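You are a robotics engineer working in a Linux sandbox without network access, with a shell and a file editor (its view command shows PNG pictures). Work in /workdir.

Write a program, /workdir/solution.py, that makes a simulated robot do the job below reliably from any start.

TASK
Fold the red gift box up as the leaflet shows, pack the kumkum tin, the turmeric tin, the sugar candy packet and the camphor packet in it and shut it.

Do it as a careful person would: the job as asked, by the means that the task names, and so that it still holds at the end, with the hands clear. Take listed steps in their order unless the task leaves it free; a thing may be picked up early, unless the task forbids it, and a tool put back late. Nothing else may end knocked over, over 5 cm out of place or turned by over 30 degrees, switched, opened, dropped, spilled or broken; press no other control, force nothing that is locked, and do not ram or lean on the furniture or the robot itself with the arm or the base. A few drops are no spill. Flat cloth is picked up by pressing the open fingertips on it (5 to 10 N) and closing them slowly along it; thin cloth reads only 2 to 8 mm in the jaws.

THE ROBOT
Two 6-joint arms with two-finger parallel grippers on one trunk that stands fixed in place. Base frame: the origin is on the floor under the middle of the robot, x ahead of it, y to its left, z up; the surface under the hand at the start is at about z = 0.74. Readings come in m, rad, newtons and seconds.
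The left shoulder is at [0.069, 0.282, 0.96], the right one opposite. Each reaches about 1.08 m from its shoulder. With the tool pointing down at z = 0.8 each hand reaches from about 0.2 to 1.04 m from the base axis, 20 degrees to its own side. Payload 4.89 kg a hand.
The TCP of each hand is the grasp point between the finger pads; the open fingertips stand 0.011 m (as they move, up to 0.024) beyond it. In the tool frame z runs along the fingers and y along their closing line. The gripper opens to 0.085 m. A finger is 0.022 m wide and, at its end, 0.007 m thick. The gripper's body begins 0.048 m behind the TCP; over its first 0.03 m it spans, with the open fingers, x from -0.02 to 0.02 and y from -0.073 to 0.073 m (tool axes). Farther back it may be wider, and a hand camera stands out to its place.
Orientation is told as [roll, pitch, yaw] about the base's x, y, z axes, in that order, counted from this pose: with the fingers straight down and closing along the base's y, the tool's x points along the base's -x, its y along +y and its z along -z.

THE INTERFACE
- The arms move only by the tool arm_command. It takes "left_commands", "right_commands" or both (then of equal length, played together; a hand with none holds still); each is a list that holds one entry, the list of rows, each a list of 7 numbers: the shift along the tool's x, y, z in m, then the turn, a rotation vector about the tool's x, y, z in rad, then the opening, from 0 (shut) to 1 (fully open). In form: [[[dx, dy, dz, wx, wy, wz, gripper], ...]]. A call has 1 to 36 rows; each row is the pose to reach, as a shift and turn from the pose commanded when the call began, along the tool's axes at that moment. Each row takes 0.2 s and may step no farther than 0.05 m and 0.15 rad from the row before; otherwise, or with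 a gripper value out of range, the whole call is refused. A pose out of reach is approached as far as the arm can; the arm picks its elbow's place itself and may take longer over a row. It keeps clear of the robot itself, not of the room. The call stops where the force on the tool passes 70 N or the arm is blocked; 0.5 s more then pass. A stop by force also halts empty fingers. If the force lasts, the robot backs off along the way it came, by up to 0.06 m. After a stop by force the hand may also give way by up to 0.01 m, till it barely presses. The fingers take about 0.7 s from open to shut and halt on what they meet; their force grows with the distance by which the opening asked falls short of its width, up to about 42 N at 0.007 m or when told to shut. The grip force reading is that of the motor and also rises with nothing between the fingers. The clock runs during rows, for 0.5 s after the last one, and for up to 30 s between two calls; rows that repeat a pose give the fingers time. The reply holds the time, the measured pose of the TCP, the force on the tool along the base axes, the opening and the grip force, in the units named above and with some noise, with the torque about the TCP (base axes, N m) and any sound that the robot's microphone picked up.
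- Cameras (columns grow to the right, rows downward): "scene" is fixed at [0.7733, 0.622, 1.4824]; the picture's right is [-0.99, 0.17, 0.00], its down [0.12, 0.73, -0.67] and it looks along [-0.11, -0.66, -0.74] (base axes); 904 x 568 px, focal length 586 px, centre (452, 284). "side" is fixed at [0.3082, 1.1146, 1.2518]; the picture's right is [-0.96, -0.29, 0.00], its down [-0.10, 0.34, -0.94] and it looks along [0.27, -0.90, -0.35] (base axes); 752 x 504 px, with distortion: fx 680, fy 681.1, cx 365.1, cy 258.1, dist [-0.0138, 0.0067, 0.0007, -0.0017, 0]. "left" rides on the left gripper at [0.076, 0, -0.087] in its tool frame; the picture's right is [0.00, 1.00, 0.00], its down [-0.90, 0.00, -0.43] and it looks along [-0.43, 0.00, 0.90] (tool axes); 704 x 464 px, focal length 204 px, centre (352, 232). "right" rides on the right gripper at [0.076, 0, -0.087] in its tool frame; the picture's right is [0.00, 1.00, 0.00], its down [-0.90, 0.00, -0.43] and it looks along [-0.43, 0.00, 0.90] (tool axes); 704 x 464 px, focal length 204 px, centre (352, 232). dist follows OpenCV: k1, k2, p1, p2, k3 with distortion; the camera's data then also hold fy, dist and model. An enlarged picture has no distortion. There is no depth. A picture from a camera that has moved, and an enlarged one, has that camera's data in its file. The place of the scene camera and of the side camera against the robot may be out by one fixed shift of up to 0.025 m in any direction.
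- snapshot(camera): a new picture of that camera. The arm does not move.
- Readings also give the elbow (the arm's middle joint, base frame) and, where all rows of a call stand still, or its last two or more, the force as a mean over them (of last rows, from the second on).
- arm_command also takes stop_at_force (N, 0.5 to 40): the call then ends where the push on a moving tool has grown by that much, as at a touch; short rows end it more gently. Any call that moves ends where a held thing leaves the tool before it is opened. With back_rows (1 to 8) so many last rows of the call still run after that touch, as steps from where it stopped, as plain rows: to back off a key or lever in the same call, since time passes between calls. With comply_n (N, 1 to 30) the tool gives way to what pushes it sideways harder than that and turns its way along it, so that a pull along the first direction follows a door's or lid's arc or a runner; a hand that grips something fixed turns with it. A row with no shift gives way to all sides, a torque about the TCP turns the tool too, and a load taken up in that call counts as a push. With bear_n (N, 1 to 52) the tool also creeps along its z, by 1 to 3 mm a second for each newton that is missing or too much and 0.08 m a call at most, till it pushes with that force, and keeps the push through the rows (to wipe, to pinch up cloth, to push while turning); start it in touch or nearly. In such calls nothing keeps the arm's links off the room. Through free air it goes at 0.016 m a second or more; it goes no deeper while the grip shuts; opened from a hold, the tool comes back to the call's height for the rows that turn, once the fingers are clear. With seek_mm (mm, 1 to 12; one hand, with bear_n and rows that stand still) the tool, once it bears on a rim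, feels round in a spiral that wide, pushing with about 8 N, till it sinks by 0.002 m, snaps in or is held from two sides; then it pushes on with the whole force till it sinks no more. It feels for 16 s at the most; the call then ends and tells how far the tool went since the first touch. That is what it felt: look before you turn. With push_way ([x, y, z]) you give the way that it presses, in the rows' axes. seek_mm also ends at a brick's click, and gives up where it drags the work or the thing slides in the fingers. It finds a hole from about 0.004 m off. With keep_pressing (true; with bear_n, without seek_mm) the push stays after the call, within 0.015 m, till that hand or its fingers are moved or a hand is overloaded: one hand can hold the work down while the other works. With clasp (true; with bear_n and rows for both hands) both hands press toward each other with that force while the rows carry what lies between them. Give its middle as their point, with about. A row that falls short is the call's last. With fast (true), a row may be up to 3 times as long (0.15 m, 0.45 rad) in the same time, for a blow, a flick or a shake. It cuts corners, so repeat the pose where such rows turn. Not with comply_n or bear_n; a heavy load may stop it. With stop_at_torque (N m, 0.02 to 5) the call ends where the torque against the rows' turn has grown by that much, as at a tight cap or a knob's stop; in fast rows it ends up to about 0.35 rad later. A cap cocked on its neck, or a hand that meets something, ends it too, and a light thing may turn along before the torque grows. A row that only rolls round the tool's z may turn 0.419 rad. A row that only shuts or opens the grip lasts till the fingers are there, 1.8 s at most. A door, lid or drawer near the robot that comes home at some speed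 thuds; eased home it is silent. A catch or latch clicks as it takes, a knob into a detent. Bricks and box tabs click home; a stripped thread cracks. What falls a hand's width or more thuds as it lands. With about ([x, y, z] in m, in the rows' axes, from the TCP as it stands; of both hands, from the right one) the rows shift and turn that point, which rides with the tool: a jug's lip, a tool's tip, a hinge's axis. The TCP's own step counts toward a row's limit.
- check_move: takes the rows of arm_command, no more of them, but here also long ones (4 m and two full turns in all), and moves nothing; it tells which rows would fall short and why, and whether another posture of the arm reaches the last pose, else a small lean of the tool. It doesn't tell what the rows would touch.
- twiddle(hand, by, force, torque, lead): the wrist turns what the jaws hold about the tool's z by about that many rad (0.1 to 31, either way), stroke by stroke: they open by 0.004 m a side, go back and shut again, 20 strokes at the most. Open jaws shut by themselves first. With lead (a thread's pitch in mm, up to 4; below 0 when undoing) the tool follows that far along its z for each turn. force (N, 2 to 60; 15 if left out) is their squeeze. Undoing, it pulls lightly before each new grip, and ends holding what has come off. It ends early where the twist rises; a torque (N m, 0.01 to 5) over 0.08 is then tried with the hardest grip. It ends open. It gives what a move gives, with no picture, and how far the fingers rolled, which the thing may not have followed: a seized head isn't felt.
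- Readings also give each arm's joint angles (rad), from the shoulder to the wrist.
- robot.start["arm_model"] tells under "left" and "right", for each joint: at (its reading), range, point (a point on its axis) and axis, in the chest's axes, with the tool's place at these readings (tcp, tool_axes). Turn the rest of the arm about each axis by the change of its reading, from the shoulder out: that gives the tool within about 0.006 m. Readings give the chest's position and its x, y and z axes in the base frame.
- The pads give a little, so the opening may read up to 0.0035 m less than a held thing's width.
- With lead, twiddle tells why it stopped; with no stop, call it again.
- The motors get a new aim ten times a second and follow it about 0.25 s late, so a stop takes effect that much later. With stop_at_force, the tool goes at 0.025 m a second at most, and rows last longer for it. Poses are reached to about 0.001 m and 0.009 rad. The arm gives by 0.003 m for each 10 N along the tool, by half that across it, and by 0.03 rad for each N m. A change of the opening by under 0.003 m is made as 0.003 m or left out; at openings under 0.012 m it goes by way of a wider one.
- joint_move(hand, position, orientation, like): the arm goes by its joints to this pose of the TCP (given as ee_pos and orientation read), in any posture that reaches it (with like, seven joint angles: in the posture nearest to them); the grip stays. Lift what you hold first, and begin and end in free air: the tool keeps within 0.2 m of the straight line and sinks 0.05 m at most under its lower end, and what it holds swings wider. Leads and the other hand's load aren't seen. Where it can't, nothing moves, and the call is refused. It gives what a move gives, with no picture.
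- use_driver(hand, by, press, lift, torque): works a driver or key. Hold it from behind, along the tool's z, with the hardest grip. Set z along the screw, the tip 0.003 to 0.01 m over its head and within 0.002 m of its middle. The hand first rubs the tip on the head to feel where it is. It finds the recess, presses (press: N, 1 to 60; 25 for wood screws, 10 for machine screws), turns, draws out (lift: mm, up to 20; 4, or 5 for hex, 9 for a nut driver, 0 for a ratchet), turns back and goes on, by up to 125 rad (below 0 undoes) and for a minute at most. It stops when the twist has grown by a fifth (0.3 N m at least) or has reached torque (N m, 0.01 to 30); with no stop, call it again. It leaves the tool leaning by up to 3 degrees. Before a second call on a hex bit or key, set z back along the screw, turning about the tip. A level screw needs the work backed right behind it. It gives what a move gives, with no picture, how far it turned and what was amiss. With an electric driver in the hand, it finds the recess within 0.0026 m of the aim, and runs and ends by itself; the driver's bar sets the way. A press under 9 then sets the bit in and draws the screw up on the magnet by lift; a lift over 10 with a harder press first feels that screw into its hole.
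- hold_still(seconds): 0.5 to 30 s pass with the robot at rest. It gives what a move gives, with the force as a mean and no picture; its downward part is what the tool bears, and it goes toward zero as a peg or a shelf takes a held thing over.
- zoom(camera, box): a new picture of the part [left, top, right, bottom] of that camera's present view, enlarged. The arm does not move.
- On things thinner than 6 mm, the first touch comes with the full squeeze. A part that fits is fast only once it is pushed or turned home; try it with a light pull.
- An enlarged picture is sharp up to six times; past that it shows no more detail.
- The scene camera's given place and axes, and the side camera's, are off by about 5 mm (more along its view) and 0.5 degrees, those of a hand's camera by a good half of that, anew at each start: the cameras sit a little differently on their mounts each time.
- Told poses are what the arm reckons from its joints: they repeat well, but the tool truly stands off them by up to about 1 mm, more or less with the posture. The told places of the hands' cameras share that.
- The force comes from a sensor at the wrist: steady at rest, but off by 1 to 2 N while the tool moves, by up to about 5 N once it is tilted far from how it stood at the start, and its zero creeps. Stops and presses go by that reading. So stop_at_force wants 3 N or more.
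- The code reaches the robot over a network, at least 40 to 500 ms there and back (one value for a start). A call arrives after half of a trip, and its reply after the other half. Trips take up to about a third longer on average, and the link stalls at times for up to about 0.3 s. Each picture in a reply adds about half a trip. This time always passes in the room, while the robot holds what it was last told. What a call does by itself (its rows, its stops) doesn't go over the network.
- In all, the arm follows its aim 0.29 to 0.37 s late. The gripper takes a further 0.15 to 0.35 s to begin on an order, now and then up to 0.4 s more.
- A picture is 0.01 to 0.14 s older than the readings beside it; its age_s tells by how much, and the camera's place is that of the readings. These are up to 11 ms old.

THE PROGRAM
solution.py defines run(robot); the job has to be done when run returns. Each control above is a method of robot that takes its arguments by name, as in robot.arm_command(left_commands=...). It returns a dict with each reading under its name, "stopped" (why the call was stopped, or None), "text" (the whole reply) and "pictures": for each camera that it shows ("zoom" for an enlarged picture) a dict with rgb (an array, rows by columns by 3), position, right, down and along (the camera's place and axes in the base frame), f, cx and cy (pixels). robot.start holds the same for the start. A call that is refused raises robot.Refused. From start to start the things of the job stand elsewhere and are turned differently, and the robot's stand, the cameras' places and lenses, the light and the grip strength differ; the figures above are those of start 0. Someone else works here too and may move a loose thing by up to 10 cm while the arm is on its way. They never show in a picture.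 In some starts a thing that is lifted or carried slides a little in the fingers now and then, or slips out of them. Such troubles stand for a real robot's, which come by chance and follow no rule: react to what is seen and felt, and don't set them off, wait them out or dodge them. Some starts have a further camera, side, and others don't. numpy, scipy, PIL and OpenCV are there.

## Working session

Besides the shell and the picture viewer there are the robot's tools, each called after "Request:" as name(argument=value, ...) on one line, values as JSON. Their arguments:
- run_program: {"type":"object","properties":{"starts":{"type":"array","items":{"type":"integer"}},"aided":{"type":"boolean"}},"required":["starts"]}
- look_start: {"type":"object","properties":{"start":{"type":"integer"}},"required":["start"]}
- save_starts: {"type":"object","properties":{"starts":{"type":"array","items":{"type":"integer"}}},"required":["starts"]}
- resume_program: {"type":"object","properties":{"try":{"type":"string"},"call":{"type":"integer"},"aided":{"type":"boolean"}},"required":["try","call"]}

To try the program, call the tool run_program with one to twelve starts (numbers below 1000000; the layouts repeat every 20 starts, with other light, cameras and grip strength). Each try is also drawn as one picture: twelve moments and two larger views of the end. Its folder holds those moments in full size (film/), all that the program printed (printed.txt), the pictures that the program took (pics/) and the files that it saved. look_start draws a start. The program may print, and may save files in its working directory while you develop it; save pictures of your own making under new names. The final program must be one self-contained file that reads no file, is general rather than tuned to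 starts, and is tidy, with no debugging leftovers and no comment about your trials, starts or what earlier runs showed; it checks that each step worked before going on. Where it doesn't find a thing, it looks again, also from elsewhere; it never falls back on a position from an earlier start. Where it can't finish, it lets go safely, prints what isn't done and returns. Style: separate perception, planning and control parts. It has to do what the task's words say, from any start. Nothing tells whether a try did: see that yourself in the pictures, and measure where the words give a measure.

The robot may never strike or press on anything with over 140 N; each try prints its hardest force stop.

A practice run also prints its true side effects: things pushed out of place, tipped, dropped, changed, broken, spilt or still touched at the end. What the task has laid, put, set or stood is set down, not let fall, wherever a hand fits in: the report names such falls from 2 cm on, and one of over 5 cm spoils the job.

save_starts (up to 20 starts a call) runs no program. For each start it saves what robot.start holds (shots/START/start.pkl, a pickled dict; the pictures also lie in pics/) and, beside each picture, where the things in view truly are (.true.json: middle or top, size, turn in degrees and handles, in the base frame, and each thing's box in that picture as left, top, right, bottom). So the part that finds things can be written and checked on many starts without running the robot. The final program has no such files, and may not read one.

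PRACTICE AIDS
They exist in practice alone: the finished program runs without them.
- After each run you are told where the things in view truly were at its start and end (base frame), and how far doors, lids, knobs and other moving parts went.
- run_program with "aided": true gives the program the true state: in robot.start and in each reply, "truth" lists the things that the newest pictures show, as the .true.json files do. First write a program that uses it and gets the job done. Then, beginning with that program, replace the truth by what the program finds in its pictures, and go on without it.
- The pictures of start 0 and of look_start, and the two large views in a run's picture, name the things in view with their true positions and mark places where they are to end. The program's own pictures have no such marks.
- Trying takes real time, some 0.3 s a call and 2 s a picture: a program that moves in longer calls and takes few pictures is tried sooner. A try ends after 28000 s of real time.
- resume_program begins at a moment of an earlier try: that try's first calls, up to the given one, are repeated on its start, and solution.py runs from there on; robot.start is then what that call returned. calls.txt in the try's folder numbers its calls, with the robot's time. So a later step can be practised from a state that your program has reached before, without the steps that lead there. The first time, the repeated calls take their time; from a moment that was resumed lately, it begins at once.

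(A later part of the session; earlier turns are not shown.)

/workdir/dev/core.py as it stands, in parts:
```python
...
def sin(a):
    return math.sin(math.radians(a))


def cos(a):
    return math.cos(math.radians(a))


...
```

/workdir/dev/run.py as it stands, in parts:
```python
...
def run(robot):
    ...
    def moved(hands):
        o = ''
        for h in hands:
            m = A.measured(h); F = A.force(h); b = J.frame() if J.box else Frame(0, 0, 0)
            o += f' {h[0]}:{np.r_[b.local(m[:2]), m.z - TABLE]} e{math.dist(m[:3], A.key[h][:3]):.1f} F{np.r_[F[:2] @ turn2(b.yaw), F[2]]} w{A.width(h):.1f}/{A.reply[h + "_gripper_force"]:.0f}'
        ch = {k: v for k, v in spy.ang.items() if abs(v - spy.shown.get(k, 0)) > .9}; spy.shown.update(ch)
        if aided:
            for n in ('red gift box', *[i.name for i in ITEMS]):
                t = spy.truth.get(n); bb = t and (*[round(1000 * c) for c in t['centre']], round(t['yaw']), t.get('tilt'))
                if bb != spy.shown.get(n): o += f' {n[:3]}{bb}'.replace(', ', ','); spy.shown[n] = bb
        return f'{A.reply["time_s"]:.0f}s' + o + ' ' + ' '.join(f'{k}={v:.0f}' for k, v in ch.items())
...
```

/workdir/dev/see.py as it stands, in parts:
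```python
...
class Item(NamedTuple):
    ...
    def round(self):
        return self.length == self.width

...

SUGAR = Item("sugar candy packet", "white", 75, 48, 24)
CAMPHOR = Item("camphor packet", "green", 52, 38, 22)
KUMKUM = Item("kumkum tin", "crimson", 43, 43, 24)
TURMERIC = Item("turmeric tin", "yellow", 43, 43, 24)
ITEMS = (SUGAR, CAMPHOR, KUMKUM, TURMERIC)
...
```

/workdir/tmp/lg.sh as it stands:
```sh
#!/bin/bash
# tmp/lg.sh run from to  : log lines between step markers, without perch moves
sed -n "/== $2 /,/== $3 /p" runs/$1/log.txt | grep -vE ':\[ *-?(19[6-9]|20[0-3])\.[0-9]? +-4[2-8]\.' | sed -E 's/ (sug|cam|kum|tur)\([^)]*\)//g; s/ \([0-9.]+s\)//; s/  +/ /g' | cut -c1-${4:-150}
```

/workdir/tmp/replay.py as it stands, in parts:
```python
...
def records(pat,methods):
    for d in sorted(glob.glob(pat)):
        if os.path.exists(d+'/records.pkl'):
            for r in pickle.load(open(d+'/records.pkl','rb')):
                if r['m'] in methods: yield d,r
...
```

```bash
cd /workdir; tmp/lg.sh 048_start19 15 99 | head -24; echo; tmp/lg.sh 048_start5 15 99 | head -24; echo;  tmp/lg.sh 048_start6 15 99 | head -28
```

```text
== 15 fold the flap (call 306)
 [307] move 653s l:[-86. -7.5 100.2] e1.2 F[-0.9 -0.3 0.7] w69.6/0 
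 [309] box 0.88 r err [-1.6 0.8] -0.1 f=91(90) b=88(89) lid=-0(-2)
 [310] move 657s l:[-86.4 -7.8 69.2] e0.7 F[-0.2 0.2 0.2] w69.6/0 
 [311] move 659s l:[-86.6 -7.2 60. ] e7.6 F[ 1.4 -3.8 19.1] w71.6/7 
 [313] box 0.93 r err [-0.9 -0.7] -0.2 lid=-0(-2) f=91(90) b=88(89)
 [314] move 664s r:[-30.3 63. 219.6] e0.8 F[0.1 0.8 0.8] w0.0/36 
 [315] move 666s r:[-31.1 63.4 216.5] e4.2 F[0.9 0.8 7.2] w0.0/35 
 [316] move 673s r:[-31.3 -2.9 164.6] e2.2 F[-0.7 -0.8 4. ] w0.0/35 tuck=90 lid=6 b=89
 [317] wait 675s r:[-31.3 -2.8 164.4] e2.0 F[-0.8 -0.6 3.6] w0.0/35 
 [318] move 677s r:[-30.3 11.9 247.2] e0.7 F[0.5 0.3 0. ] w0.0/36 tuck=49 lid=2
 [323] box 0.94 lr err [-1.4 1. ] -0.1 tuck=39(49) f=92(90) b=89(89) lid=-0(2)
== 16 shut the lid (call 323)
 [324] move 689s l:[-87.6 -7.3 99.9] e0.9 F[-0.7 -0.1 0. ] w69.6/0 
 [326] box 0.79 r err [-1.6 1.2] -0.2 f=91(90) b=89(89) lid=1(2)
 [327] move 694s l:[-87.5 -8.5 68.7] e0.8 F[-0.3 0.1 0.3] w69.6/0 
 [328] move 696s l:[-86.6 -6.9 59.8] e7.4 F[-1.2 -3.2 21. ] w71.6/8 
 [329] move 700s r:[-25. 42.2 205.5] e0.5 F[-0.3 1.6 1.8] w48.8/0 
 [330] move 708s r:[-24.8 -31.7 71.2] e1.3 F[0.3 2.1 1.9] w41.3/6 red(527,-4,741,-89,0) f=90 lw=88 tuck=110 lid=71 b=91
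 [331] move 712s r:[-24.6 -25.6 75.8] e22.4 F[ 6.3 19.9 38.2] w47.5/20 red(526,-5,742,-89,0) tuck=101 lid=75
 [332] wait 716s r:[-24.7 -34.8 63.6] e7.7 F[ 5.3 8.9 25.6] w46.4/7 red(508,-12,742,-99,0) tuck=108
 [334] move 720s r:[-23.3 -34.7 118.7] e2.5 F[ 0.5 0.2 -0.1] w40.8/0 red(508,-12,741,-99,0) tuck=101 lid=74
 [338] box 0.83 lr err [-1.7 1.5] -0.7 lid=75(74) tuck=100(101) f=92(89) b=90(91)
SETBACK the lid stands at 75 degrees

== 15 fold the flap (call 367)
 [368] move 654s l:[-87.2 -7.2 100.2] e0.9 F[ 0.7 0.3 -0.5] w69.9/0 
 [370] box 0.93 r err [-2.1 -1.3] -0.3 f=91(90) b=88(89) lid=0(-1)
 [371] move 658s l:[-87.5 -7.1 69.2] e1.1 F[ 0.6 -0.2 -0.2] w69.9/0 
 [372] move 659s l:[-85.9 -6.9 60.6] e8.3 F[ 1.2 -1.5 18.5] w72.0/6 
 [374] box 0.93 r err [-1.2 -2.5] -0.6 lid=1(-1) f=91(90) b=88(89)
 [375] move 664s r:[-30.6 61.4 218.9] e0.7 F[0. 0.4 0.2] w0.0/27 
 [376] move 665s r:[-30.4 62. 215.4] e3.0 F[0.1 0.3 7.1] w0.0/28 
 [377] move 672s r:[-30.2 -1.8 164. ] e1.1 F[-0.2 -0.9 3.6] w0.0/28 tuck=90 lid=4
 [378] wait 673s r:[-30.2 -1.7 163.8] e1.0 F[-0.2 -0.9 3.4] w0.0/28 
 [379] move 675s r:[-30.6 12.3 245.9] e1.0 F[ 0.2 -0.3 -1.1] w0.0/27 tuck=48 lid=2
 [384] box 0.92 lr err [-1.1 -0.2] -0.1 tuck=39(48) f=92(90) b=89(90) lid=1(2)
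== 16 shut the lid (call 384)
 [385] move 686s l:[-87.4 -6.5 99.6] e1.6 F[ 0. 0.2 -0.7] w69.9/0 
 [387] box 0.78 r err [-1.9 -1.2] -0.3 f=91(90) b=89(90) lid=1(2)
 [388] move 690s l:[-88. -6.4 69. ] e1.8 F[ 0.9 -0.2 -0.4] w69.9/0 
 [389] move 691s l:[-86.2 -6.2 60.3] e8.0 F[ 0.1 -0.4 19.5] w72.0/8 
 [390] move 695s r:[-24.9 42.1 204.2] e0.9 F[-0.4 2.8 0.2] w48.4/0 
 [391] move 703s r:[-25. -30.4 79.5] e9.4 F[ 2.8 3.1 16.2] w43.9/17 tuck=105 lid=63
 [393] move 708s r:[-22.3 -30.7 86.5] e31.1 F[19.3 -2.5 64.6] w49.1/25 red(538,-12,741,-104,0) f=84 tuck=87 lid=70
 [394] wait 712s r:[-22.6 -30.2 86.3] e31.0 F[18.9 -1.7 64.1] w49.1/25 red(539,-11,741,-104,0) 
 [396] move 715s r:[-24.9 -36.4 120.2] e0.4 F[ 0.4 -0.1 0.2] w41.6/0 red(539,-13,741,-106,0) f=89 tuck=66 lid=51
 [400] box 0.83 lr err [-0.4 -0.9] 0.1 lid=40(42) tuck=61(58) f=91(89) b=91(90)
SETBACK the lid stands at 40 degrees

== 15 fold the flap (call 298)
 [299] move 554s l:[-86.5 -7.6 100.9] e1.1 F[ 0.7 -0.9 0.4] w69.5/0 
 [301] box 0.91 r err [-0.7 -1.1] -0.6 f=92(90) b=85(89) lid=4(-1)
 [302] move 557s l:[-86.3 -7.3 69.5] e1.1 F[ 0.8 -1.4 1.1] w69.5/0 
 [303] move 560s l:[-86.2 -6. 60. ] e7.8 F[ 2.3 -2.9 20.1] w73.0/7 
 [305] box 0.89 r err [ 0.9 -2.2] -0.9 lid=4(-1) f=92(90) b=85(89)
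 [306] move 564s r:[-30.2 59.5 219.6] e1.5 F[-0.6 0.4 0.1] w0.0/18 
 [307] move 566s r:[-29.7 59.3 215.5] e3.1 F[ 0.4 -0. 5. ] w0.0/12 
 [308] move 572s r:[-30.2 -1.7 164.8] e1.9 F[-0.6 -0.9 2.9] w0.0/12 tuck=90 lid=3
 [309] wait 573s r:[-30.4 -0.9 164.3] e1.9 F[-0.9 -1. 2.7] w0.0/12 tuck=91
 [310] move 575s r:[-30.1 13.6 246. ] e1.5 F[-0.7 0.3 -1.1] w0.0/18 tuck=48 lid=1
 [315] box 0.86 lr err [ 0.1 -0.3] -0.3 tuck=124(48) f=92(90) b=86(89) lid=3(1)
SETBACK the flap stands at 124 degrees
 [322] box 0.90 lr err [ 0.4 -0.1] -0.2 lid=4(1) tuck=49(48) f=92(90) b=87(89)
== 16 shut the lid (call 322)
 [323] move 595s l:[-86.8 -7.7 99.5] e0.6 F[ 0.2 -1.7 0.6] w69.5/0 
 [325] box 0.92 r err [-0.8 -0.7] -0.5 f=91(90) b=87(89) lid=3(1)
 [326] move 598s l:[-87.2 -7.6 69.3] e0.5 F[ 0.1 -1.3 0.4] w69.5/0 
 [327] move 600s l:[-86.6 -7.3 59.9] e7.5 F[ 2.1 -2.9 19.4] w73.3/7 
 [328] move 604s r:[-24.9 41.3 205.7] e1.4 F[ 0.6 -0.3 1.5] w48.6/0 
 [329] move 611s r:[-24.9 -33.8 77.3] e7.1 F[ 3.2 -9. 13.8] w62.7/22 red(567,-2,741,-89,0) tuck=78 lid=67
 [330] move 615s r:[-24.5 -40.4 58.1] e4.9 F[ 5.2 -15.9 8.3] w54.7/22 red(575,-2,741,-88,0) tuck=7 lid=92
 [331] wait 619s r:[-24.5 -40.4 58.2] e4.9 F[ 5.2 -16.4 8.7] w54.0/22 red(576,-1,741,-88,0) 
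 [333] move 623s r:[-24.5 -36.3 120.3] e0.6 F[-0.4 0.6 -0.7] w41.4/0 red(581,-4,741,-89,0) tuck=25 lid=58
 [337] box 0.85 lr err [ 0.9 -0.4] 0.5 lid=53(58) tuck=24(25) f=91(90) b=90(90)
SETBACK the lid stands at 53 degrees
 [338] move 634s l:[-218.1 -54.7 240.6] e0.6 F[ 0.4 -0.1 -0.1] w0.0/18 lid=53
 [340] move 637s r:[180.6 -76.1 240.1] e0.6 F[-0.3 0.4 -0.6] w0.0/18 
```

```bash
cd /workdir; cat > tmp/pk.py <<'E'
"""items in the box frame along a run: python3 tmp/pk.py run"""
import sys,pickle,numpy as np,math,glob
for d in sorted(glob.glob('runs/'+sys.argv[1])):
  print('##',d); last={}
  for r in pickle.load(open(d+'/records.pkl','rb')):
    T=r['truth']; b=T['red gift box']; a=math.radians(b['yaw']); R=np.array([[math.cos(a),-math.sin(a)],[math.sin(a),math.cos(a)]]); o=''
    for n in ('sugar candy packet','camphor packet','turmeric tin','kumkum tin'):
        if n not in T: continue
        t=T[n]; p=(np.array(t['centre'][:2])-b['centre'][:2])@R*1000
        if abs(p[0])<100 and abs(p[1])<70:
            v=(round(p[0]),round(p[1]),round(t['centre'][2]*1000-740))+(() if 'tin' in n else (round((t['yaw']-b['yaw'])%180-90),))
            if n not in last or max(abs(x-y) for x,y in zip(v,last[n]))>1: o+=f' {n[:3]}{v}'.replace(', ',','); last[n]=v
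    if o: print(f"[{r['n']}]{o}",end=' ')
  print()
E
python3 tmp/pk.py '048*'; grep -E '^\s+\[(29[7-9]|30[0-9])\]' runs/048_start5/log.txt | cut -c1-170 | head
```

```text
## runs/048_start1
[229] sug(26,-2,15,0) [243] sug(53,-2,15,0) [262] cam(-32,-4,14,1) [276] cam(-61,-3,14,-3) [295] sug(55,-2,15,-2) cam(-62,-3,14,-1) tur(-7,25,15) [327] kum(-6,-23,15) [332] sug(55,-4,15,-3) 
## runs/048_start12

## runs/048_start19
[192] sug(25,-3,15,1) [206] sug(54,-3,15,1) [225] cam(-32,-5,14,1) [239] cam(-63,-5,14,0) [258] cam(-64,-5,14,2) tur(-7,27,15) [277] kum(-7,-23,15) [282] cam(-64,-4,14,0) [338] sug(57,-5,15,-1) tur(-3,23,15) kum(-6,-25,15) [360] sug(57,-11,15,1) kum(-7,-22,15) [382] sug(57,-17,15,0) tur(0,17,15) kum(-6,-25,15) [404] cam(-65,-6,14,1) tur(7,8,15) kum(-4,-34,15) 
## runs/048_start4
[202] sug(26,-1,15,0) [217] sug(55,-1,15,0) [236] cam(-31,-1,14,0) [251] cam(-61,-1,14,-3) [270] cam(-62,-1,14,-1) tur(-6,25,15) [289] kum(-5,-23,15) [294] sug(56,-2,15,-2) 
## runs/048_start5
[222] sug(25,-3,15,0) [237] sug(54,-3,15,0) [256] cam(-32,-2,14,0) [270] cam(-60,-1,14,-3) [289] sug(56,-3,15,-1) cam(-62,-2,14,-1) tur(-6,27,15) [337] kum(-6,-22,15) [400] kum(-8,-23,15) [422] sug(56,-7,15,-2) tur(0,16,15) kum(-7,-30,15) 
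## runs/048_start6
[182] sug(26,-4,15,0) [196] sug(55,-4,15,0) [215] cam(-31,-3,14,0) [230] cam(-60,-2,14,-2) [249] tur(-5,26,15) [268] sug(58,-3,15,1) kum(-5,-23,15) [337] tur(-6,24,15) kum(-5,-25,15) [359] cam(-62,-2,14,-1) [381] sug(56,-4,15,0) 
## runs/048_start8
[195] sug(26,-2,15,0) [210] sug(56,-3,15,0) [229] cam(-29,-5,14,1) [243] cam(-60,-3,14,-3) [262] tur(-4,29,15) [281] kum(-4,-21,15) [331] sug(57,-5,15,0) 
## runs/048_start9
[219] sug(27,-1,15,0) [233] sug(56,-2,15,0) [252] cam(-31,-1,14,0) [267] cam(-60,-1,14,-3) [286] cam(-62,-1,14,-2) tur(-6,27,15) [305] kum(-6,-24,15) [337] tur(-6,25,15) 
  [297] item 0.30 kum err [0.3 1. ] 0 (0.0s)
  [298] move 542s l:[-331.9  174.1   45.1] e0.5 F[-0.3  0.   0.4] w59.3/0 
  [299] move 544s l:[-332.2  174.1   17.8] e0.9 F[-0.2 -0.4  0.1] w59.3/0 
  [300] move 546s l:[-332.3  174.2   17.2] e0.6 F[-0.2 -0.  -0.1] w41.6/18 kum(744,330,752,-51,0) 
  [301] move 548s l:[-332.   173.9   51.9] e0.3 F[-0.1 -0.4 -1.1] w41.6/18 kum(744,329,787,-51,0) 
  [302] move 551s l:[-103.8  -13.6   88.5] e0.0 F[-1.2  0.4 -0.2] w36.4/0 kum(580,164,752,-24,0)  STOP stopped in row 12 (left hand): the held thing left
  [303] move 554s l:[-103.2  -24.   239.9] e0.3 F[-0.1 -0.6 -0.5] w36.4/0 
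  [304] move 556s l:[-199.7  -44.5  240. ] e0.6 F[ 0.9 -0.7 -0.1] w0.0/29 
  [305] move 558s r:[200.1 -45.1 239.9] e0.2 F[-0.1  0.8 -0.6] w0.0/30 
  [306] move 559s r:[200.1 -45.2 239.9] e0.2 F[-0.2  1.  -0.6] w0.0/30 
```

```bash
cd /workdir; tmp/lg.sh 048_start12 5 6 | head -16; grep -h "blocked" runs/04[578]*/texts.txt | cut -c1-100 | sort | uniq -c; ls runs/048_start12/film; for r in 047_start9:143 047_start2:101; do awk -v c=${r#*:} '/^--- /{p=($2==c||$2==c-1||$2==c+1)} p' runs/${r%:*}/texts.txt | grep -E '^---|right_(ee|force|joint|elbow)' | cut -c1-90 | paste -sd' ' | sed 's/--- /\n/g; s/right_//g'; done
```

```text
== 5 fold the right ears (call 116)
 [117] move 228s l:[-48.3 -4.9 100.1] e0.3 F[0.2 0.9 0.5] w0.0/30 red(620,-111,742,-91,0) b=91
 [119] box 0.87 r err [-0.3 0.9] -0.2 f=85(83) b=90(91) lid=2(0)
 [120] move 231s l:[-48.5 -5.6 10.9] e0.7 F[-0. 0.4 1. ] w0.0/31 
 [121] move 233s l:[-47.7 -4.7 2. ] e7.5 F[-1. -3.3 16.4] w0.0/31 red(620,-111,741,-91,0) 
 [126] move 241s r:[172.2 -82.3 76.6] e0.0 F[ 0.4 -1.4 1.2] w0.0/33 red(621,-113,741,-91,0) STOP stopped in row 2 (right hand): the arm was blocked
SETBACK stopped in row 2 (right hand): the arm was blocked; the commanded pose is now the measured one
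 [131] move 249s r:[183.6 -89.1 123.3] e0.0 F[ 0.5 -1.7 0.9] w0.0/33 red(622,-113,741,-91,0) STOP stopped in row 3 (right hand): the arm was blocked
 [136] box 0.83 lr err [0.2 0.4] -0.1 rfe=-39(-39) rbe=-35(-33) f=84(83) b=89(91) lid=3(0)
 [137] move 261s l:[-47.5 -5.7 99.5] e1.0 F[-0.3 0.3 0. ] w0.0/31 
 [139] box 0.82 r err [-0.5 1.1] -0.3 f=84(83) b=90(91) lid=2(0)
 [140] move 265s l:[-48.5 -5.9 11.1] e1.0 F[0.2 0.2 1.1] w0.0/32 
 [141] move 266s l:[-48.1 -5.1 1.9] e7.4 F[-1.6 -3.8 17. ] w0.0/30 
 [146] move 275s r:[ 118.2 -116.2 16.8] e0.4 F[ 0.7 -1.9 1.5] w0.0/32 red(623,-115,741,-91,0) 
 [147] move 276s r:[121.1 -59.5 17.5] e0.5 F[ 0.2 -2.8 1.2] w0.0/33 rfe=22 f=88
 [148] move 279s r:[ 61. -30.8 17.5] e0.7 F[ 0.6 -0.6 1.7] w0.0/33 rfe=157
      9 stopped in row 2 (right hand): the arm was blocked (forearm on something outside); the commanded pos
      2 stopped in row 2 (right hand): the arm was blocked; the commanded pose is now the measured one
     10 stopped in row 3 (right hand): the arm was blocked (forearm on something outside); the commanded pos
     11 stopped in row 3 (right hand): the arm was blocked; the commanded pose is now the measured one
      4 stopped in row 4 (right hand): the arm was blocked (forearm on something outside); the commanded pos
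      8 stopped in row 4 (right hand): the arm was blocked; the commanded pose is now the measured one
      3 stopped in row 5 (right hand): the arm was blocked (forearm on something outside); the commanded pos
      1 stopped in row 5 (right hand): the arm was blocked; the commanded pose is now the measured one
      1 stopped in row 6 (right hand): the arm was blocked (forearm on something outside); the commanded pos
      3 stopped in row 7 (right hand): the arm was blocked (forearm on something outside); the commanded pos
      2 stopped in row 8 (right hand): the arm was blocked (forearm on something outside); the commanded pos
      1 stopped in row 8 (right hand): the arm was blocked; the commanded pose is now the measured one
      1 stopped in row 9 (right hand): the arm was blocked; the commanded pose is now the measured one
00_0s.png
01_18s.png
02_43s.png
03_62s.png
04_93s.png
05_120s.png
06_153s.png
07_182s.png
08_228s.png
09_270s.png
10_335s.png
11_391s.png

142 arm_command ee_pos: [0.504, -0.1924, 0.7833] force: [-0.2, 0.4, -0.6] joint angles: [-0.232, 0.52, 0.0, 2.271, 2.395, 0.67, -0.494] elbow: [0.2669, -0.4619, 1.3292] 
143 arm_command ee_pos: [0.5655, -0.2076, 0.8079] force: [-0.1, 0.5, -1.3] joint angles: [-0.237, 0.529, 0.0, 2.121, 2.288, 0.658, -0.438] elbow: [0.2702, -0.464, 1.3269] 
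144 arm_command ee_pos: [0.6456, -0.1372, 0.77] force: [-0.2, 0.4, -0.8] joint angles: [-0.086, 0.764, 0.0, 1.895, 2.548, 0.614, -0.141] elbow: [0.354, -0.438, 1.267]

100 arm_command ee_pos: [0.4945, -0.1938, 0.7831] force: [0.7, -0.5, -1.3] joint angles: [-0.237, 0.508, 0.0, 2.279, 2.356, 0.681, -0.536] elbow: [0.2628, -0.462, 1.331] 
101 arm_command ee_pos: [0.5732, -0.2087, 0.8154] force: [0.3, -0.6, -1.3] joint angles: [-0.236, 0.524, 0.0, 2.086, 2.236, 0.665, -0.457] elbow: [0.268, -0.463, 1.3281] 
102 arm_command ee_pos: [0.6364, -0.1355, 0.7704] force: [0.9, -0.7, -0.9] joint angles: [-0.084, 0.752, 0.0, 1.908, 2.517, 0.614, -0.176] elbow: [0.3502, -0.437, 1.2702]
```

View /workdir/runs/048_start12/film.png

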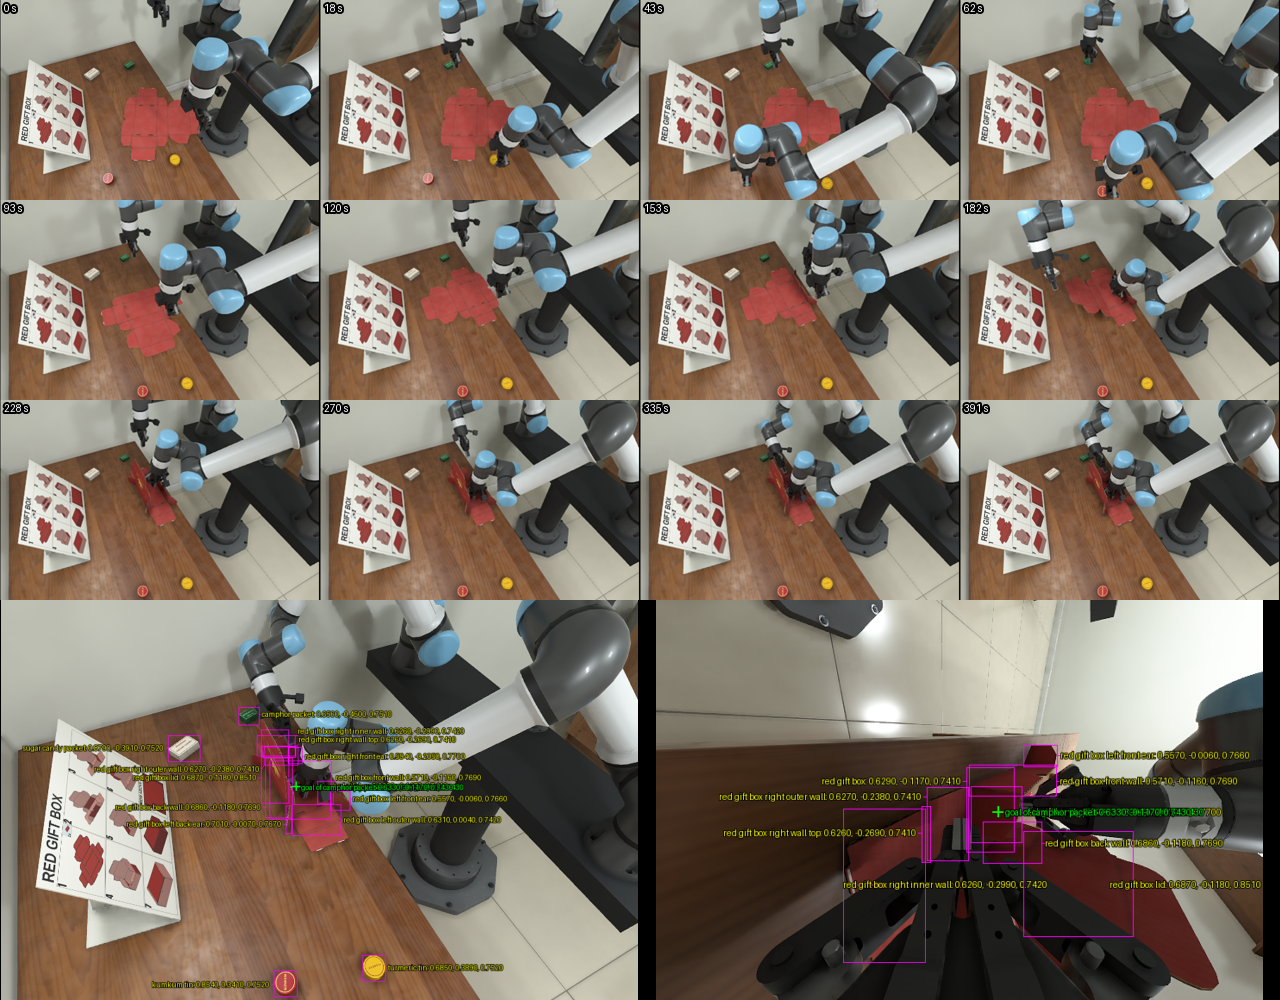

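```bash
cd /workdir; wc -l dev/*.py; cat dev/core.py
```

```text
   201 dev/core.py
    59 dev/dbg.py
    27 dev/e1.py
    24 dev/e2.py
    16 dev/e3.py
    17 dev/e4.py
    18 dev/e5.py
    32 dev/f1.py
     9 dev/f10.py
    22 dev/f11.py
    19 dev/f12.py
    22 dev/f13.py
    18 dev/f14.py
    16 dev/f15.py
    27 dev/f2.py
    15 dev/f3.py
    27 dev/f4.py
    33 dev/f4b.py
    12 dev/f5.py
    10 dev/f6.py
    38 dev/f7.py
     9 dev/f8.py
     5 dev/f9.py
    17 dev/g1.py
    12 dev/g2.py
   101 dev/geo.py
   534 dev/job.py
   105 dev/lib.py
    11 dev/p2.py
     8 dev/p3.py
    21 dev/paths.py
   234 dev/plan.py
    17 dev/rect.py
    80 dev/run.py
   403 dev/see.py
    30 dev/steps.py
  2249 total
import contextlib
import copy
import itertools
import math
import re
from functools import partial
from typing import Callable, NamedTuple

import cv2
import numpy as np
from scipy.spatial.transform import Rotation

TABLE = 740.0
STROKE = 85.4
HANDS = ("left", "right")
DOWN = np.diag([-1.0, 1.0, -1.0])


def sin(a):
    return math.sin(math.radians(a))


def cos(a):
    return math.cos(math.radians(a))


def turn2(a):
    return np.array([[cos(a), -sin(a)], [sin(a), cos(a)]])


def wrap(a, period=360.0):
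    return (a + period / 2) % period - period / 2


def spin(*degrees):
    return Rotation.from_rotvec(np.radians(degrees)).as_matrix()


def finger_reach(w):
    """How far the finger ends stand beyond the TCP at opening w."""
    return 9.7 + math.sqrt(57.5 ** 2 - (w / 2 - 5.7) ** 2) - 44.0


class Key(NamedTuple):
    """A hand pose. The point (ox, oy) of the finger ends, in tool axes, is at (x, y, z); the camera
    is on the side of azimuth cam; the hand leans lx, ly degrees toward +x, +y and is w open."""
    x: float
    y: float
    z: float
    cam: float = -90.0
    lx: float = 0.0
    ly: float = 0.0
    w: float = 0.0
    ox: float = 0.0
    oy: float = 0.0

    def but(self, **changes):
        return self._replace(**changes)

    def moved(self, x=0.0, y=0.0, z=0.0):
        return self._replace(x=self.x + x, y=self.y + y, z=self.z + z)

    def axes(self):
        return spin(-self.ly, self.lx, 0) @ spin(0, 0, self.cam + 180) @ DOWN

    def tcp(self):
        return np.array(self[:3]) - self.axes() @ [self.ox, self.oy, finger_reach(self.w)]

    def on_lowest_corner(self):
        rise = self.axes()[2]
        return self._replace(ox=-11 * float(np.clip(rise[0] * 30, -1, 1)),
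                             oy=-(self.w / 2 + 6) * float(np.clip(rise[1] * 30, -1, 1)))


class Frame(NamedTuple):
    """A level frame on the table; with side = -1 its x is mirrored."""
    x: float
    y: float
    yaw: float
    side: int = 1

    def mirrored(self, side):
        return self._replace(side=side)

    def point(self, x, y):
        return np.array([self.x, self.y]) + turn2(self.yaw) @ [x * self.side, y]

    def local(self, p):
        return (np.asarray(p)[..., :2] - [self.x, self.y]) @ turn2(self.yaw) * [self.side, 1]

    def key(self, k):
        lx, ly = turn2(self.yaw) @ [k.lx * self.side, k.ly]
        cam = k.cam if self.side > 0 else -180 - k.cam
        return Key(*self.point(k.x, k.y), k.z + TABLE, cam + self.yaw, lx, ly, k.w, k.ox, k.oy * self.side)

    def keys(self, *keys):
        return [self.key(k) for k in keys]


class Setback(Exception):
    """An attempt went wrong."""


class Arms:
    """Moves the hands through keys (base frame) and keeps the newest readings."""

    def __init__(self, robot):
        self.robot = robot
        self.reply = robot.start
        self.clicks = 0
        self.key = {}
        for hand in HANDS:
            self.key[hand] = Key(0, 0, 0, -180, w=min(STROKE, self.width(hand)))
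            self.key[hand] = self.measured(hand)

    def width(self, hand):
        return 1000 * self.reply[hand + "_grip_width"]

    def force(self, hand):
        return np.array(self.reply.get(hand + "_mean force", self.reply[hand + "_force"]))

    def measured(self, hand):
        """The hand's pose as read, told like its present key."""
        like = self.key[hand]
        axes = Rotation.from_euler("xyz", self.reply[hand + "_orientation"]).as_matrix() @ DOWN
        up = -axes[:, 2]
        level = math.hypot(up[0], up[1])
        lx, ly = up[:2] / max(level, 1e-9) * math.degrees(math.atan2(level, up[2]))
        side = spin(-ly, lx, 0).T @ axes[:, 0]
        cam = like.cam + wrap(math.degrees(math.atan2(side[1], side[0])) - like.cam)
        tip = 1000 * np.array(self.reply[hand + "_ee_pos"]) + axes @ [like.ox, like.oy, finger_reach(like.w)]
        return Key(*tip, cam, lx, ly, like.w, like.ox, like.oy)

    def settle(self, hands):
        """Takes the hands to be where they read; in free air that removes their standing error."""
        self.key.update({hand: self.measured(hand) for hand in hands})

    def _steps(self, start, keys, step, turn):
        out = []
        for end in keys:
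            a, b = np.array(start, float), np.array(end, float)
            swing = 1.05 * np.linalg.norm(b[3:6] - a[3:6])
            shift = np.linalg.norm(b[:3] - a[:3])
            reach = shift + np.linalg.norm(b[7:] - a[7:]) + swing * 0.8
            n = max(1, math.ceil(max(shift / step, swing / turn, reach / 46) - 1e-6))
            out += [Key(*(a + (b - a) * i / n)) for i in range(1, n + 1)]
            start = end
        return out

    def _play(self, steps, options):
        rows = {}
        for hand, keys in steps.items():
            origin, axes = self.key[hand].tcp(), self.key[hand].axes()
            rows[hand + "_commands"] = [[
                [*(axes.T @ (k.tcp() - origin) / 1000).tolist(),
                 *Rotation.from_matrix(axes.T @ k.axes()).as_rotvec().tolist(),
                 float(np.clip(k.w / STROKE, 0, 1))] for k in keys]]
        self.reply = self.robot.arm_command(**rows, **options)
        self.clicks += "".join(re.findall(r"heard:.*", self.reply["text"])).count("click")
        short = re.search(r".*as far as the arm can.*", self.reply["text"])
        stopped = self.reply["stopped"] or short and short.group()
        if not stopped:
            self.key.update({hand: keys[-1] for hand, keys in steps.items()})
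            return None, len(next(iter(steps.values())))
        row = re.search(r"row (\d+)", stopped)
        done = int(row.group(1)) if row else len(next(iter(steps.values())))
        self.key.update({hand: keys[min(done, len(keys)) - 1] for hand, keys in steps.items()})
        self.settle([hand for hand in HANDS
                     if hand in steps or "measured one" in stopped or np.linalg.norm(self.force(hand)) < 5])
        return stopped, done

    def move(self, paths, step=45.0, turn=8.3, carrying=False, **options):
        """Plays the hands' lists of keys together; returns why it stopped, or None."""
        steps = {hand: self._steps(self.key[hand], keys, step, turn) for hand, keys in paths.items()}
        second_tries = 4
        while any(steps.values()):
            count = min(36, max(map(len, steps.values())))
            aims = {hand: (steps.get(hand) or [self.key[hand]])[-1] for hand in HANDS}
            stopped, done = self._play({hand: (keys + [aims[hand]] * count)[:count]
                                        for hand, keys in steps.items()}, options)
            steps = {hand: keys[done:] for hand, keys in steps.items()}
            if stopped:
                if not second_tries or not self._harmless(stopped, paths, carrying):
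                    return stopped
                second_tries -= 1
                for hand in HANDS:
                    rest = steps.get(hand) or [aims[hand]]
                    steps[hand] = self._steps(self.key[hand], rest[:1], step / 2, turn) + rest[1:]
        return None

    def _harmless(self, stopped, moving, carrying):
        """Card sliding off the fingers reads as a lost load, a lagging arm as a blocked one, and the hand
        that holds the box down may feel a jolt. After those the move can go on."""
        if "left the tool" in stopped:
            return not carrying
        if "blocked" in stopped:
            return all(np.linalg.norm(self.force(hand)) < 10 for hand in moving)
        return "limit" in stopped and not any(f"({hand} hand)" in stopped for hand in moving)

    def wait(self, seconds):
        self.reply = self.robot.hold_still(seconds=seconds)
```

```bash
cd /workdir; cat dev/plan.py
```

```text
# ---------------------------------------------------------------- planning
# Keys are in the box frame (x to the right along the front wall, y toward the lid) and for the right hand;
# the left hand takes them mirrored.

SIGN = {"right": 1, "left": -1}
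OTHER = {"right": "left", "left": "right"}
FACING = -90.0          # the box's yaw when its front wall faces the robot
OVERHANG = 21.0         # how far the flat front wall is to stand out over the table's edge
WORK_X = 530.0          # the box's nearest place at which the leaning hands stay clear of the trunk
HUB = (0.0, 46.0)       # the middle of the smallest circle round the flat blank
OVER_WALL = 72.0        # how high an item is carried to pass the walls
LEAN = 13.0             # a carrying hand leans so much, to pass the standing lid

PERCH = Key(200, -45, 170)
HOLD_BLANK = Key(10, 15, CARD, -90, 32, 12).on_lowest_corner()
HOLD_AHEAD = Key(0, -20, CARD, -90, 25, -12).on_lowest_corner()
HOLD_SIDE = Key(140, -20, CARD, -90, 42, -8).on_lowest_corner()
HOLD_FLOOR = Key(48, -5, CARD, 0, 10, -8).on_lowest_corner()
HOLD_RIM = Key(87, -18, 61, 0, 34, 0, 50, -11)
HOLD_RIM_WIDE = HOLD_RIM.but(y=-8, lx=22, w=70)

# Where each item is set down, and where a packet's inner face is then pushed to, out of the tins' way.
SLOTS = {SUGAR: (26, -2), CAMPHOR: (-31, -2), TURMERIC: (-5, 27), KUMKUM: (-5, -22)}
PUSHED_TO = {SUGAR: 27.5, CAMPHOR: -37.5}


def place_of(state):
    return np.array([state["x"], state["y"]])


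def shoulder(hand):
    """The upright axis about which the arm turns."""
    return np.array([60.0, -420.0 * SIGN[hand]])


def in_reach(hand, key):
    """Whether upper arm and forearm span the way to the wrist, with some to spare."""
    tool = key.axes()[:, 2]
    wrist = key.tcp() - 242 * tool - [*shoulder(hand), 960]
    heading = math.degrees(math.atan2(wrist[1], wrist[0]) - SIGN[hand] * math.asin(134 / max(np.hypot(*wrist[:2]), 134)))
    ahead, aside = np.array([cos(heading), sin(heading), 0]), np.array([-sin(heading), cos(heading), 0])
    link = np.cross(tool, aside)
    wrist -= 100 * link / np.linalg.norm(link)
    return math.hypot(wrist @ ahead, wrist[2]) < 800


def laid_out(edge):
    """The flat blank's frame for folding: so far to the right that the right hand reaches its far edge."""
    frames = [Frame(edge + HALF_Y + WALL - OVERHANG, y, FACING) for y in range(0, -151, -10)]
    return next((frame for frame in frames if in_reach("right", frame.key(back_edge_key(0, -9, 70)))), frames[-1])


def turning_place(edge, depth=205.0):
    return np.array([edge + depth, 0.0])


def distance_to_route(points, box, edge):
    """How far points are from the way that the blank's hub goes."""
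    stations = [Frame(box["x"], box["y"], box["yaw"]).point(*HUB), turning_place(edge), laid_out(edge).point(*HUB)]
    route = np.linspace(stations, np.roll(stations, 1, 0), 12).reshape(-1, 2)
    return np.linalg.norm(np.asarray(points)[..., None, :] - route, axis=-1).min(-1)


def plan_stroke(box, edge):
    """Two shut grippers, in opposite notches between ears and side walls, slide and turn the blank toward its place.
    Returns each hand's key beside its notch and its keys from there on, or None if no pair of notches will do."""
    start, goal = Frame(box["x"], box["y"], box["yaw"]), laid_out(edge)
    wanted, plans = wrap(goal.yaw - start.yaw), []
    for sx, sy, depth, part in itertools.product((1, -1), (1, -1), (205, 175, 145), (1, 0.8, 0.6, 0.4)):
        line = wrap(start.yaw + math.degrees(math.atan2(69.5 * sy, 145.5 * sx)) + 90)
        turn = part * float(np.clip(wanted, -70 - line, 70 - line))
        if abs(line) > 70 or turn * wanted < 0 or abs(turn) < min(abs(wanted), 5):
            continue
        frames = [start]
        if abs(wanted) > 20:
            frames += [Frame(*(turning_place(edge, depth) - turn2(yaw) @ HUB), yaw)
                       for yaw in start.yaw + np.linspace(0, turn, 2 + int(abs(turn) / 8))]
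        if turn == wanted:
            frames.append(goal._replace(yaw=start.yaw + turn))
        cam = 90 * round((-180 - start.yaw - turn / 2) / 90)
        x, y = (146, 70) if cam % 180 else (151, 65)
        beside = {hand: start.key(Key(s * sx * (x + 9), s * sy * (y + 9), 0, cam)) for hand, s in SIGN.items()}
        paths = {hand: [frame.key(Key(s * sx * x, s * sy * y, 0, cam)) for frame in frames] for hand, s in SIGN.items()}
        cost = 3 * abs(wanted - turn) + max(abs(line), abs(line + turn)) + 15 * (sx * sy * turn > 0) - depth / 10
        plans.append((cost, beside, paths))
    for _, beside, paths in sorted(plans, key=lambda plan: plan[0]):
        if all(key.x > edge + 8 and in_reach(hand, key.moved(z=70)) for hand in HANDS for key in [beside[hand], *paths[hand]]):
            return beside, paths
    return None


class Grasp(NamedTuple):
    cost: float
    hand: str
    key: Key
    size: float
    possible: bool


def plan_grasp(item, state, obstacles, packing):
    """The best way to take the item. For packing it has to be by the short side, and with the usual lean."""
    hand = "left" if state["y"] > 0 else "right"
    toward = math.degrees(math.atan2(*(shoulder(hand) - place_of(state))[::-1]))
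    middle, plans = -180 + 37 * SIGN[hand], []
    for turn, lean in itertools.product(range(0, 360, 15 if item.round else 180 if packing else 90),
                                        (LEAN,) if packing else (LEAN, 2 * LEAN)):
        cam = middle + wrap(state["yaw"] + turn - middle)
        size = item.length if turn % 180 else item.width
        key = Key(*place_of(state), TABLE + state.get("z", 0.0) + (17 if item.round else 11), cam,
                  lean * cos(cam), lean * sin(cam), min(size + 16, STROKE))
        beside = np.abs((obstacles - place_of(state)) @ turn2(cam)) - [14, key.w / 2 + 11]
        room, reached = min(8.0, beside.max(1).min(initial=99)), in_reach(hand, key.moved(z=95))
        cost = abs(wrap(cam - toward)) / 30 - room + (size - item.width) / 10 + lean + 50 * (not reached)
        plans.append(Grasp(cost, hand, key, size, reached and room > 2))
    return min(plans)


def plan_parking(state, others, box, edge):
    """A free spot beside the work, on the item's side of the table."""
    side = 1 if state["y"] > 0 else -1
    spots = np.array([(edge + x, side * y) for x in range(70, 331, 10) for y in range(330, 471, 10)], float)
    crowd = np.linalg.norm(spots[:, None] - np.reshape([place_of(other) for other in others], (-1, 2)), axis=-1)
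    cost = (np.linalg.norm(spots - place_of(state), axis=1) + 20 * np.maximum(120 - crowd, 0).sum(1)
            + 20 * np.maximum(335 - distance_to_route(spots, box, edge), 0))
    return spots[cost.argmin()]


def front_key(angle):
    """A shut gripper lifts the overhanging front wall from below, then bears on its outside."""
    lean = np.interp(angle, [0, 60], [17, 24])
    if angle < 66:
        y = -HALF_Y - 55 * cos(angle) - 1.5 * sin(angle) + 15 * sin(lean) + 2.5 * cos(lean)
        z = 1.5 + 55 * sin(angle) - 1.5 * cos(angle) - 15 * cos(lean) + 2.5 * sin(lean)
    else:
        r = np.interp(angle, [130, 144], [42, 45])
        y, z = -HALF_Y - r * cos(angle) - 1.5 * sin(angle), 1.5 + r * sin(angle) - 1.5 * cos(angle)
    return Key(24, y, z, -90, 10, -lean, 0, -11, -4)


BACK = WALL + LID + FLAP


def back_edge_key(angle, press, height, cam=-84, lx=0):
    """One finger presses on the far edge of the blank, to lift it by friction."""
    r = BACK - press
    return Key(-25, HALF_Y + r * cos(angle) + 1.5 * sin(angle), height + r * sin(angle), cam, lx, 0, 60, 11, 35)


def back_under_key(angle, height=1.5, x=30):
    """The other finger, lowered by a lean, takes the lifted edge over and swings it up."""
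    if angle > 90:
        r = BACK - 20
        y, z = r * cos(angle) + 2.5 * sin(angle), 1.5 + r * sin(angle) - 1.5 * cos(angle)
    else:
        r = BACK - 1
        y = r * cos(angle) + 1.5 * sin(angle) + 2.5
        z = height + r * sin(angle) - np.interp(angle, [14, 30, 70, 90], [27, 24, 16, 14])
    return Key(x, HALF_Y + y, z, -93, 23, 0, 60, 11, -35)


def back_key(angle, r=45):
    """Both fingers bear on the back wall's outside."""
    return Key(0, HALF_Y + r * cos(angle) + 1.5 * sin(angle), 1.5 + r * sin(angle) - 1.5 * cos(angle), -90, 0, 12, 60, 11)


def tab_key(crease, wall, end, angle, r, swing, z):
    """A shut gripper, leaning in from the side, swings an upright tab of the front (end -1) or back (end 1) in."""
    m = 1.5 + 11 * abs(cos(angle - swing)) + 4 * abs(sin(angle - swing)) + np.interp(angle, [0, 20], [2.5, 0])
    return Key(crease + r * cos(angle) + m * sin(angle), end * (wall - r * sin(angle) + m * cos(angle)), z,
               -90 - end * swing, 55 * cos(swing), -end * 55 * sin(swing))


def ear_key(end, angle):
    return tab_key(90, 56.8, end, angle, np.interp(angle, [0, 80, 120], [28, 30, 37]),
                   np.interp(angle, [50, 140], [0, 15 + 3 * end]), 17)


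def wing_key(angle):
    return tab_key(82, HALF_Y, 1, angle, np.interp(angle, [80, 120], [30, 35]), np.interp(angle, [50, 140], [0, 20]), 102)


def upright_key(end):
    """Pushes the front or back wall, which folding an ear has drawn outward, upright again."""
    return Key(70, end * 66, 36, -87 + end * 13, 53, 3 + end * 13)


def side_edge_key(angle, press, height, cam=-173, ly=0):
    """As back_edge_key, at the outer edge of a side."""
    r = SIDE - 1 - press
    return Key(HALF_X + r * cos(angle) + 1.5 * sin(angle), 16, height + r * sin(angle), cam, 0, ly, 44, 11, 27)


def side_under_key(angle, height):
    r, depth = SIDE - 2, np.interp(angle, [16, 30, 70, 90], [24, 22, 16, 14])
    lx = np.interp(angle, [25, 70], [0, 22])
    x = HALF_X + r * cos(angle) + 1.5 * sin(angle) + 2.5 * (angle < 60) - depth * sin(min(lx, 90 - angle))
    return Key(x, np.interp(angle, [35, 80], [-32, -44]), height + r * sin(angle) - depth * cos(lx),
               np.interp(angle, [60, 85], [-183, -180]), lx, np.interp(angle, [35, 80], [-26, -6]), 44, 11, -27)


def side_turn_key(turn):
    """Behind the upright side the gripper turns, so that one finger comes to bear on it and one stands off."""
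    w = 44 + 8 * turn / 90
    return Key(96 + (11 * cos(turn) + 3.5 * sin(turn)) * cos(25), 2 - turn / 15, 94, turn - 180, 25, -6, w, 0, w / 2 + 3)


def side_over_key(angle):
    """That finger lays the inner wall over toward the box; 0 is level."""
    return Key(91 - 44 * cos(angle) - 2 * sin(angle), -4, 56.5 - 44 * sin(angle) + 2 * cos(angle), -90, 25, -6, 52, 0, 31)


def side_roll_key(angle):
    """The closing fingers roll the inner wall down against the outer one."""
    r, lx = np.interp(angle, [0, 90], [39, 41]), np.interp(angle, [0, 30, 60, 85], [25, 20, 12, 0])
    x = 86.4 - r * cos(angle) - 1.5 * sin(angle)
    w = (95 - x) / cos(lx)
    return Key(x, -4, 56.5 - r * sin(angle) + 1.5 * cos(angle), -90, lx, -6, w, 0, w / 2)


def flap_key(rise, angle, r, ly=0, ox=0):
    """A point on the flap's outside, r from its crease, with the lid raised by rise and the flap folded by angle."""
    dip = angle - rise
    return Key(-30, HALF_Y - LID * cos(rise) - r * cos(dip) - 1.5 * sin(dip),
               56.8 + LID * sin(rise) - r * sin(dip) + 1.5 * cos(dip), -90, 0, ly, 0, ox)


def fork_key(rise, angle, r, back, gap=0):
    """The open fingers straddle the crease between lid and flap, and so steer both."""
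    front = flap_key(rise, angle, r)
    dy = HALF_Y - (LID - back) * cos(rise) + (1.5 + gap) * sin(rise) - front.y
    dz = 56.8 + (LID - back) * sin(rise) + (1.5 + gap) * cos(rise) - front.z
    return Key(-25, front.y + dy / 2, front.z + dz / 2, 0, 0, -math.degrees(math.atan2(dz, dy)), math.hypot(dy, dz))
```

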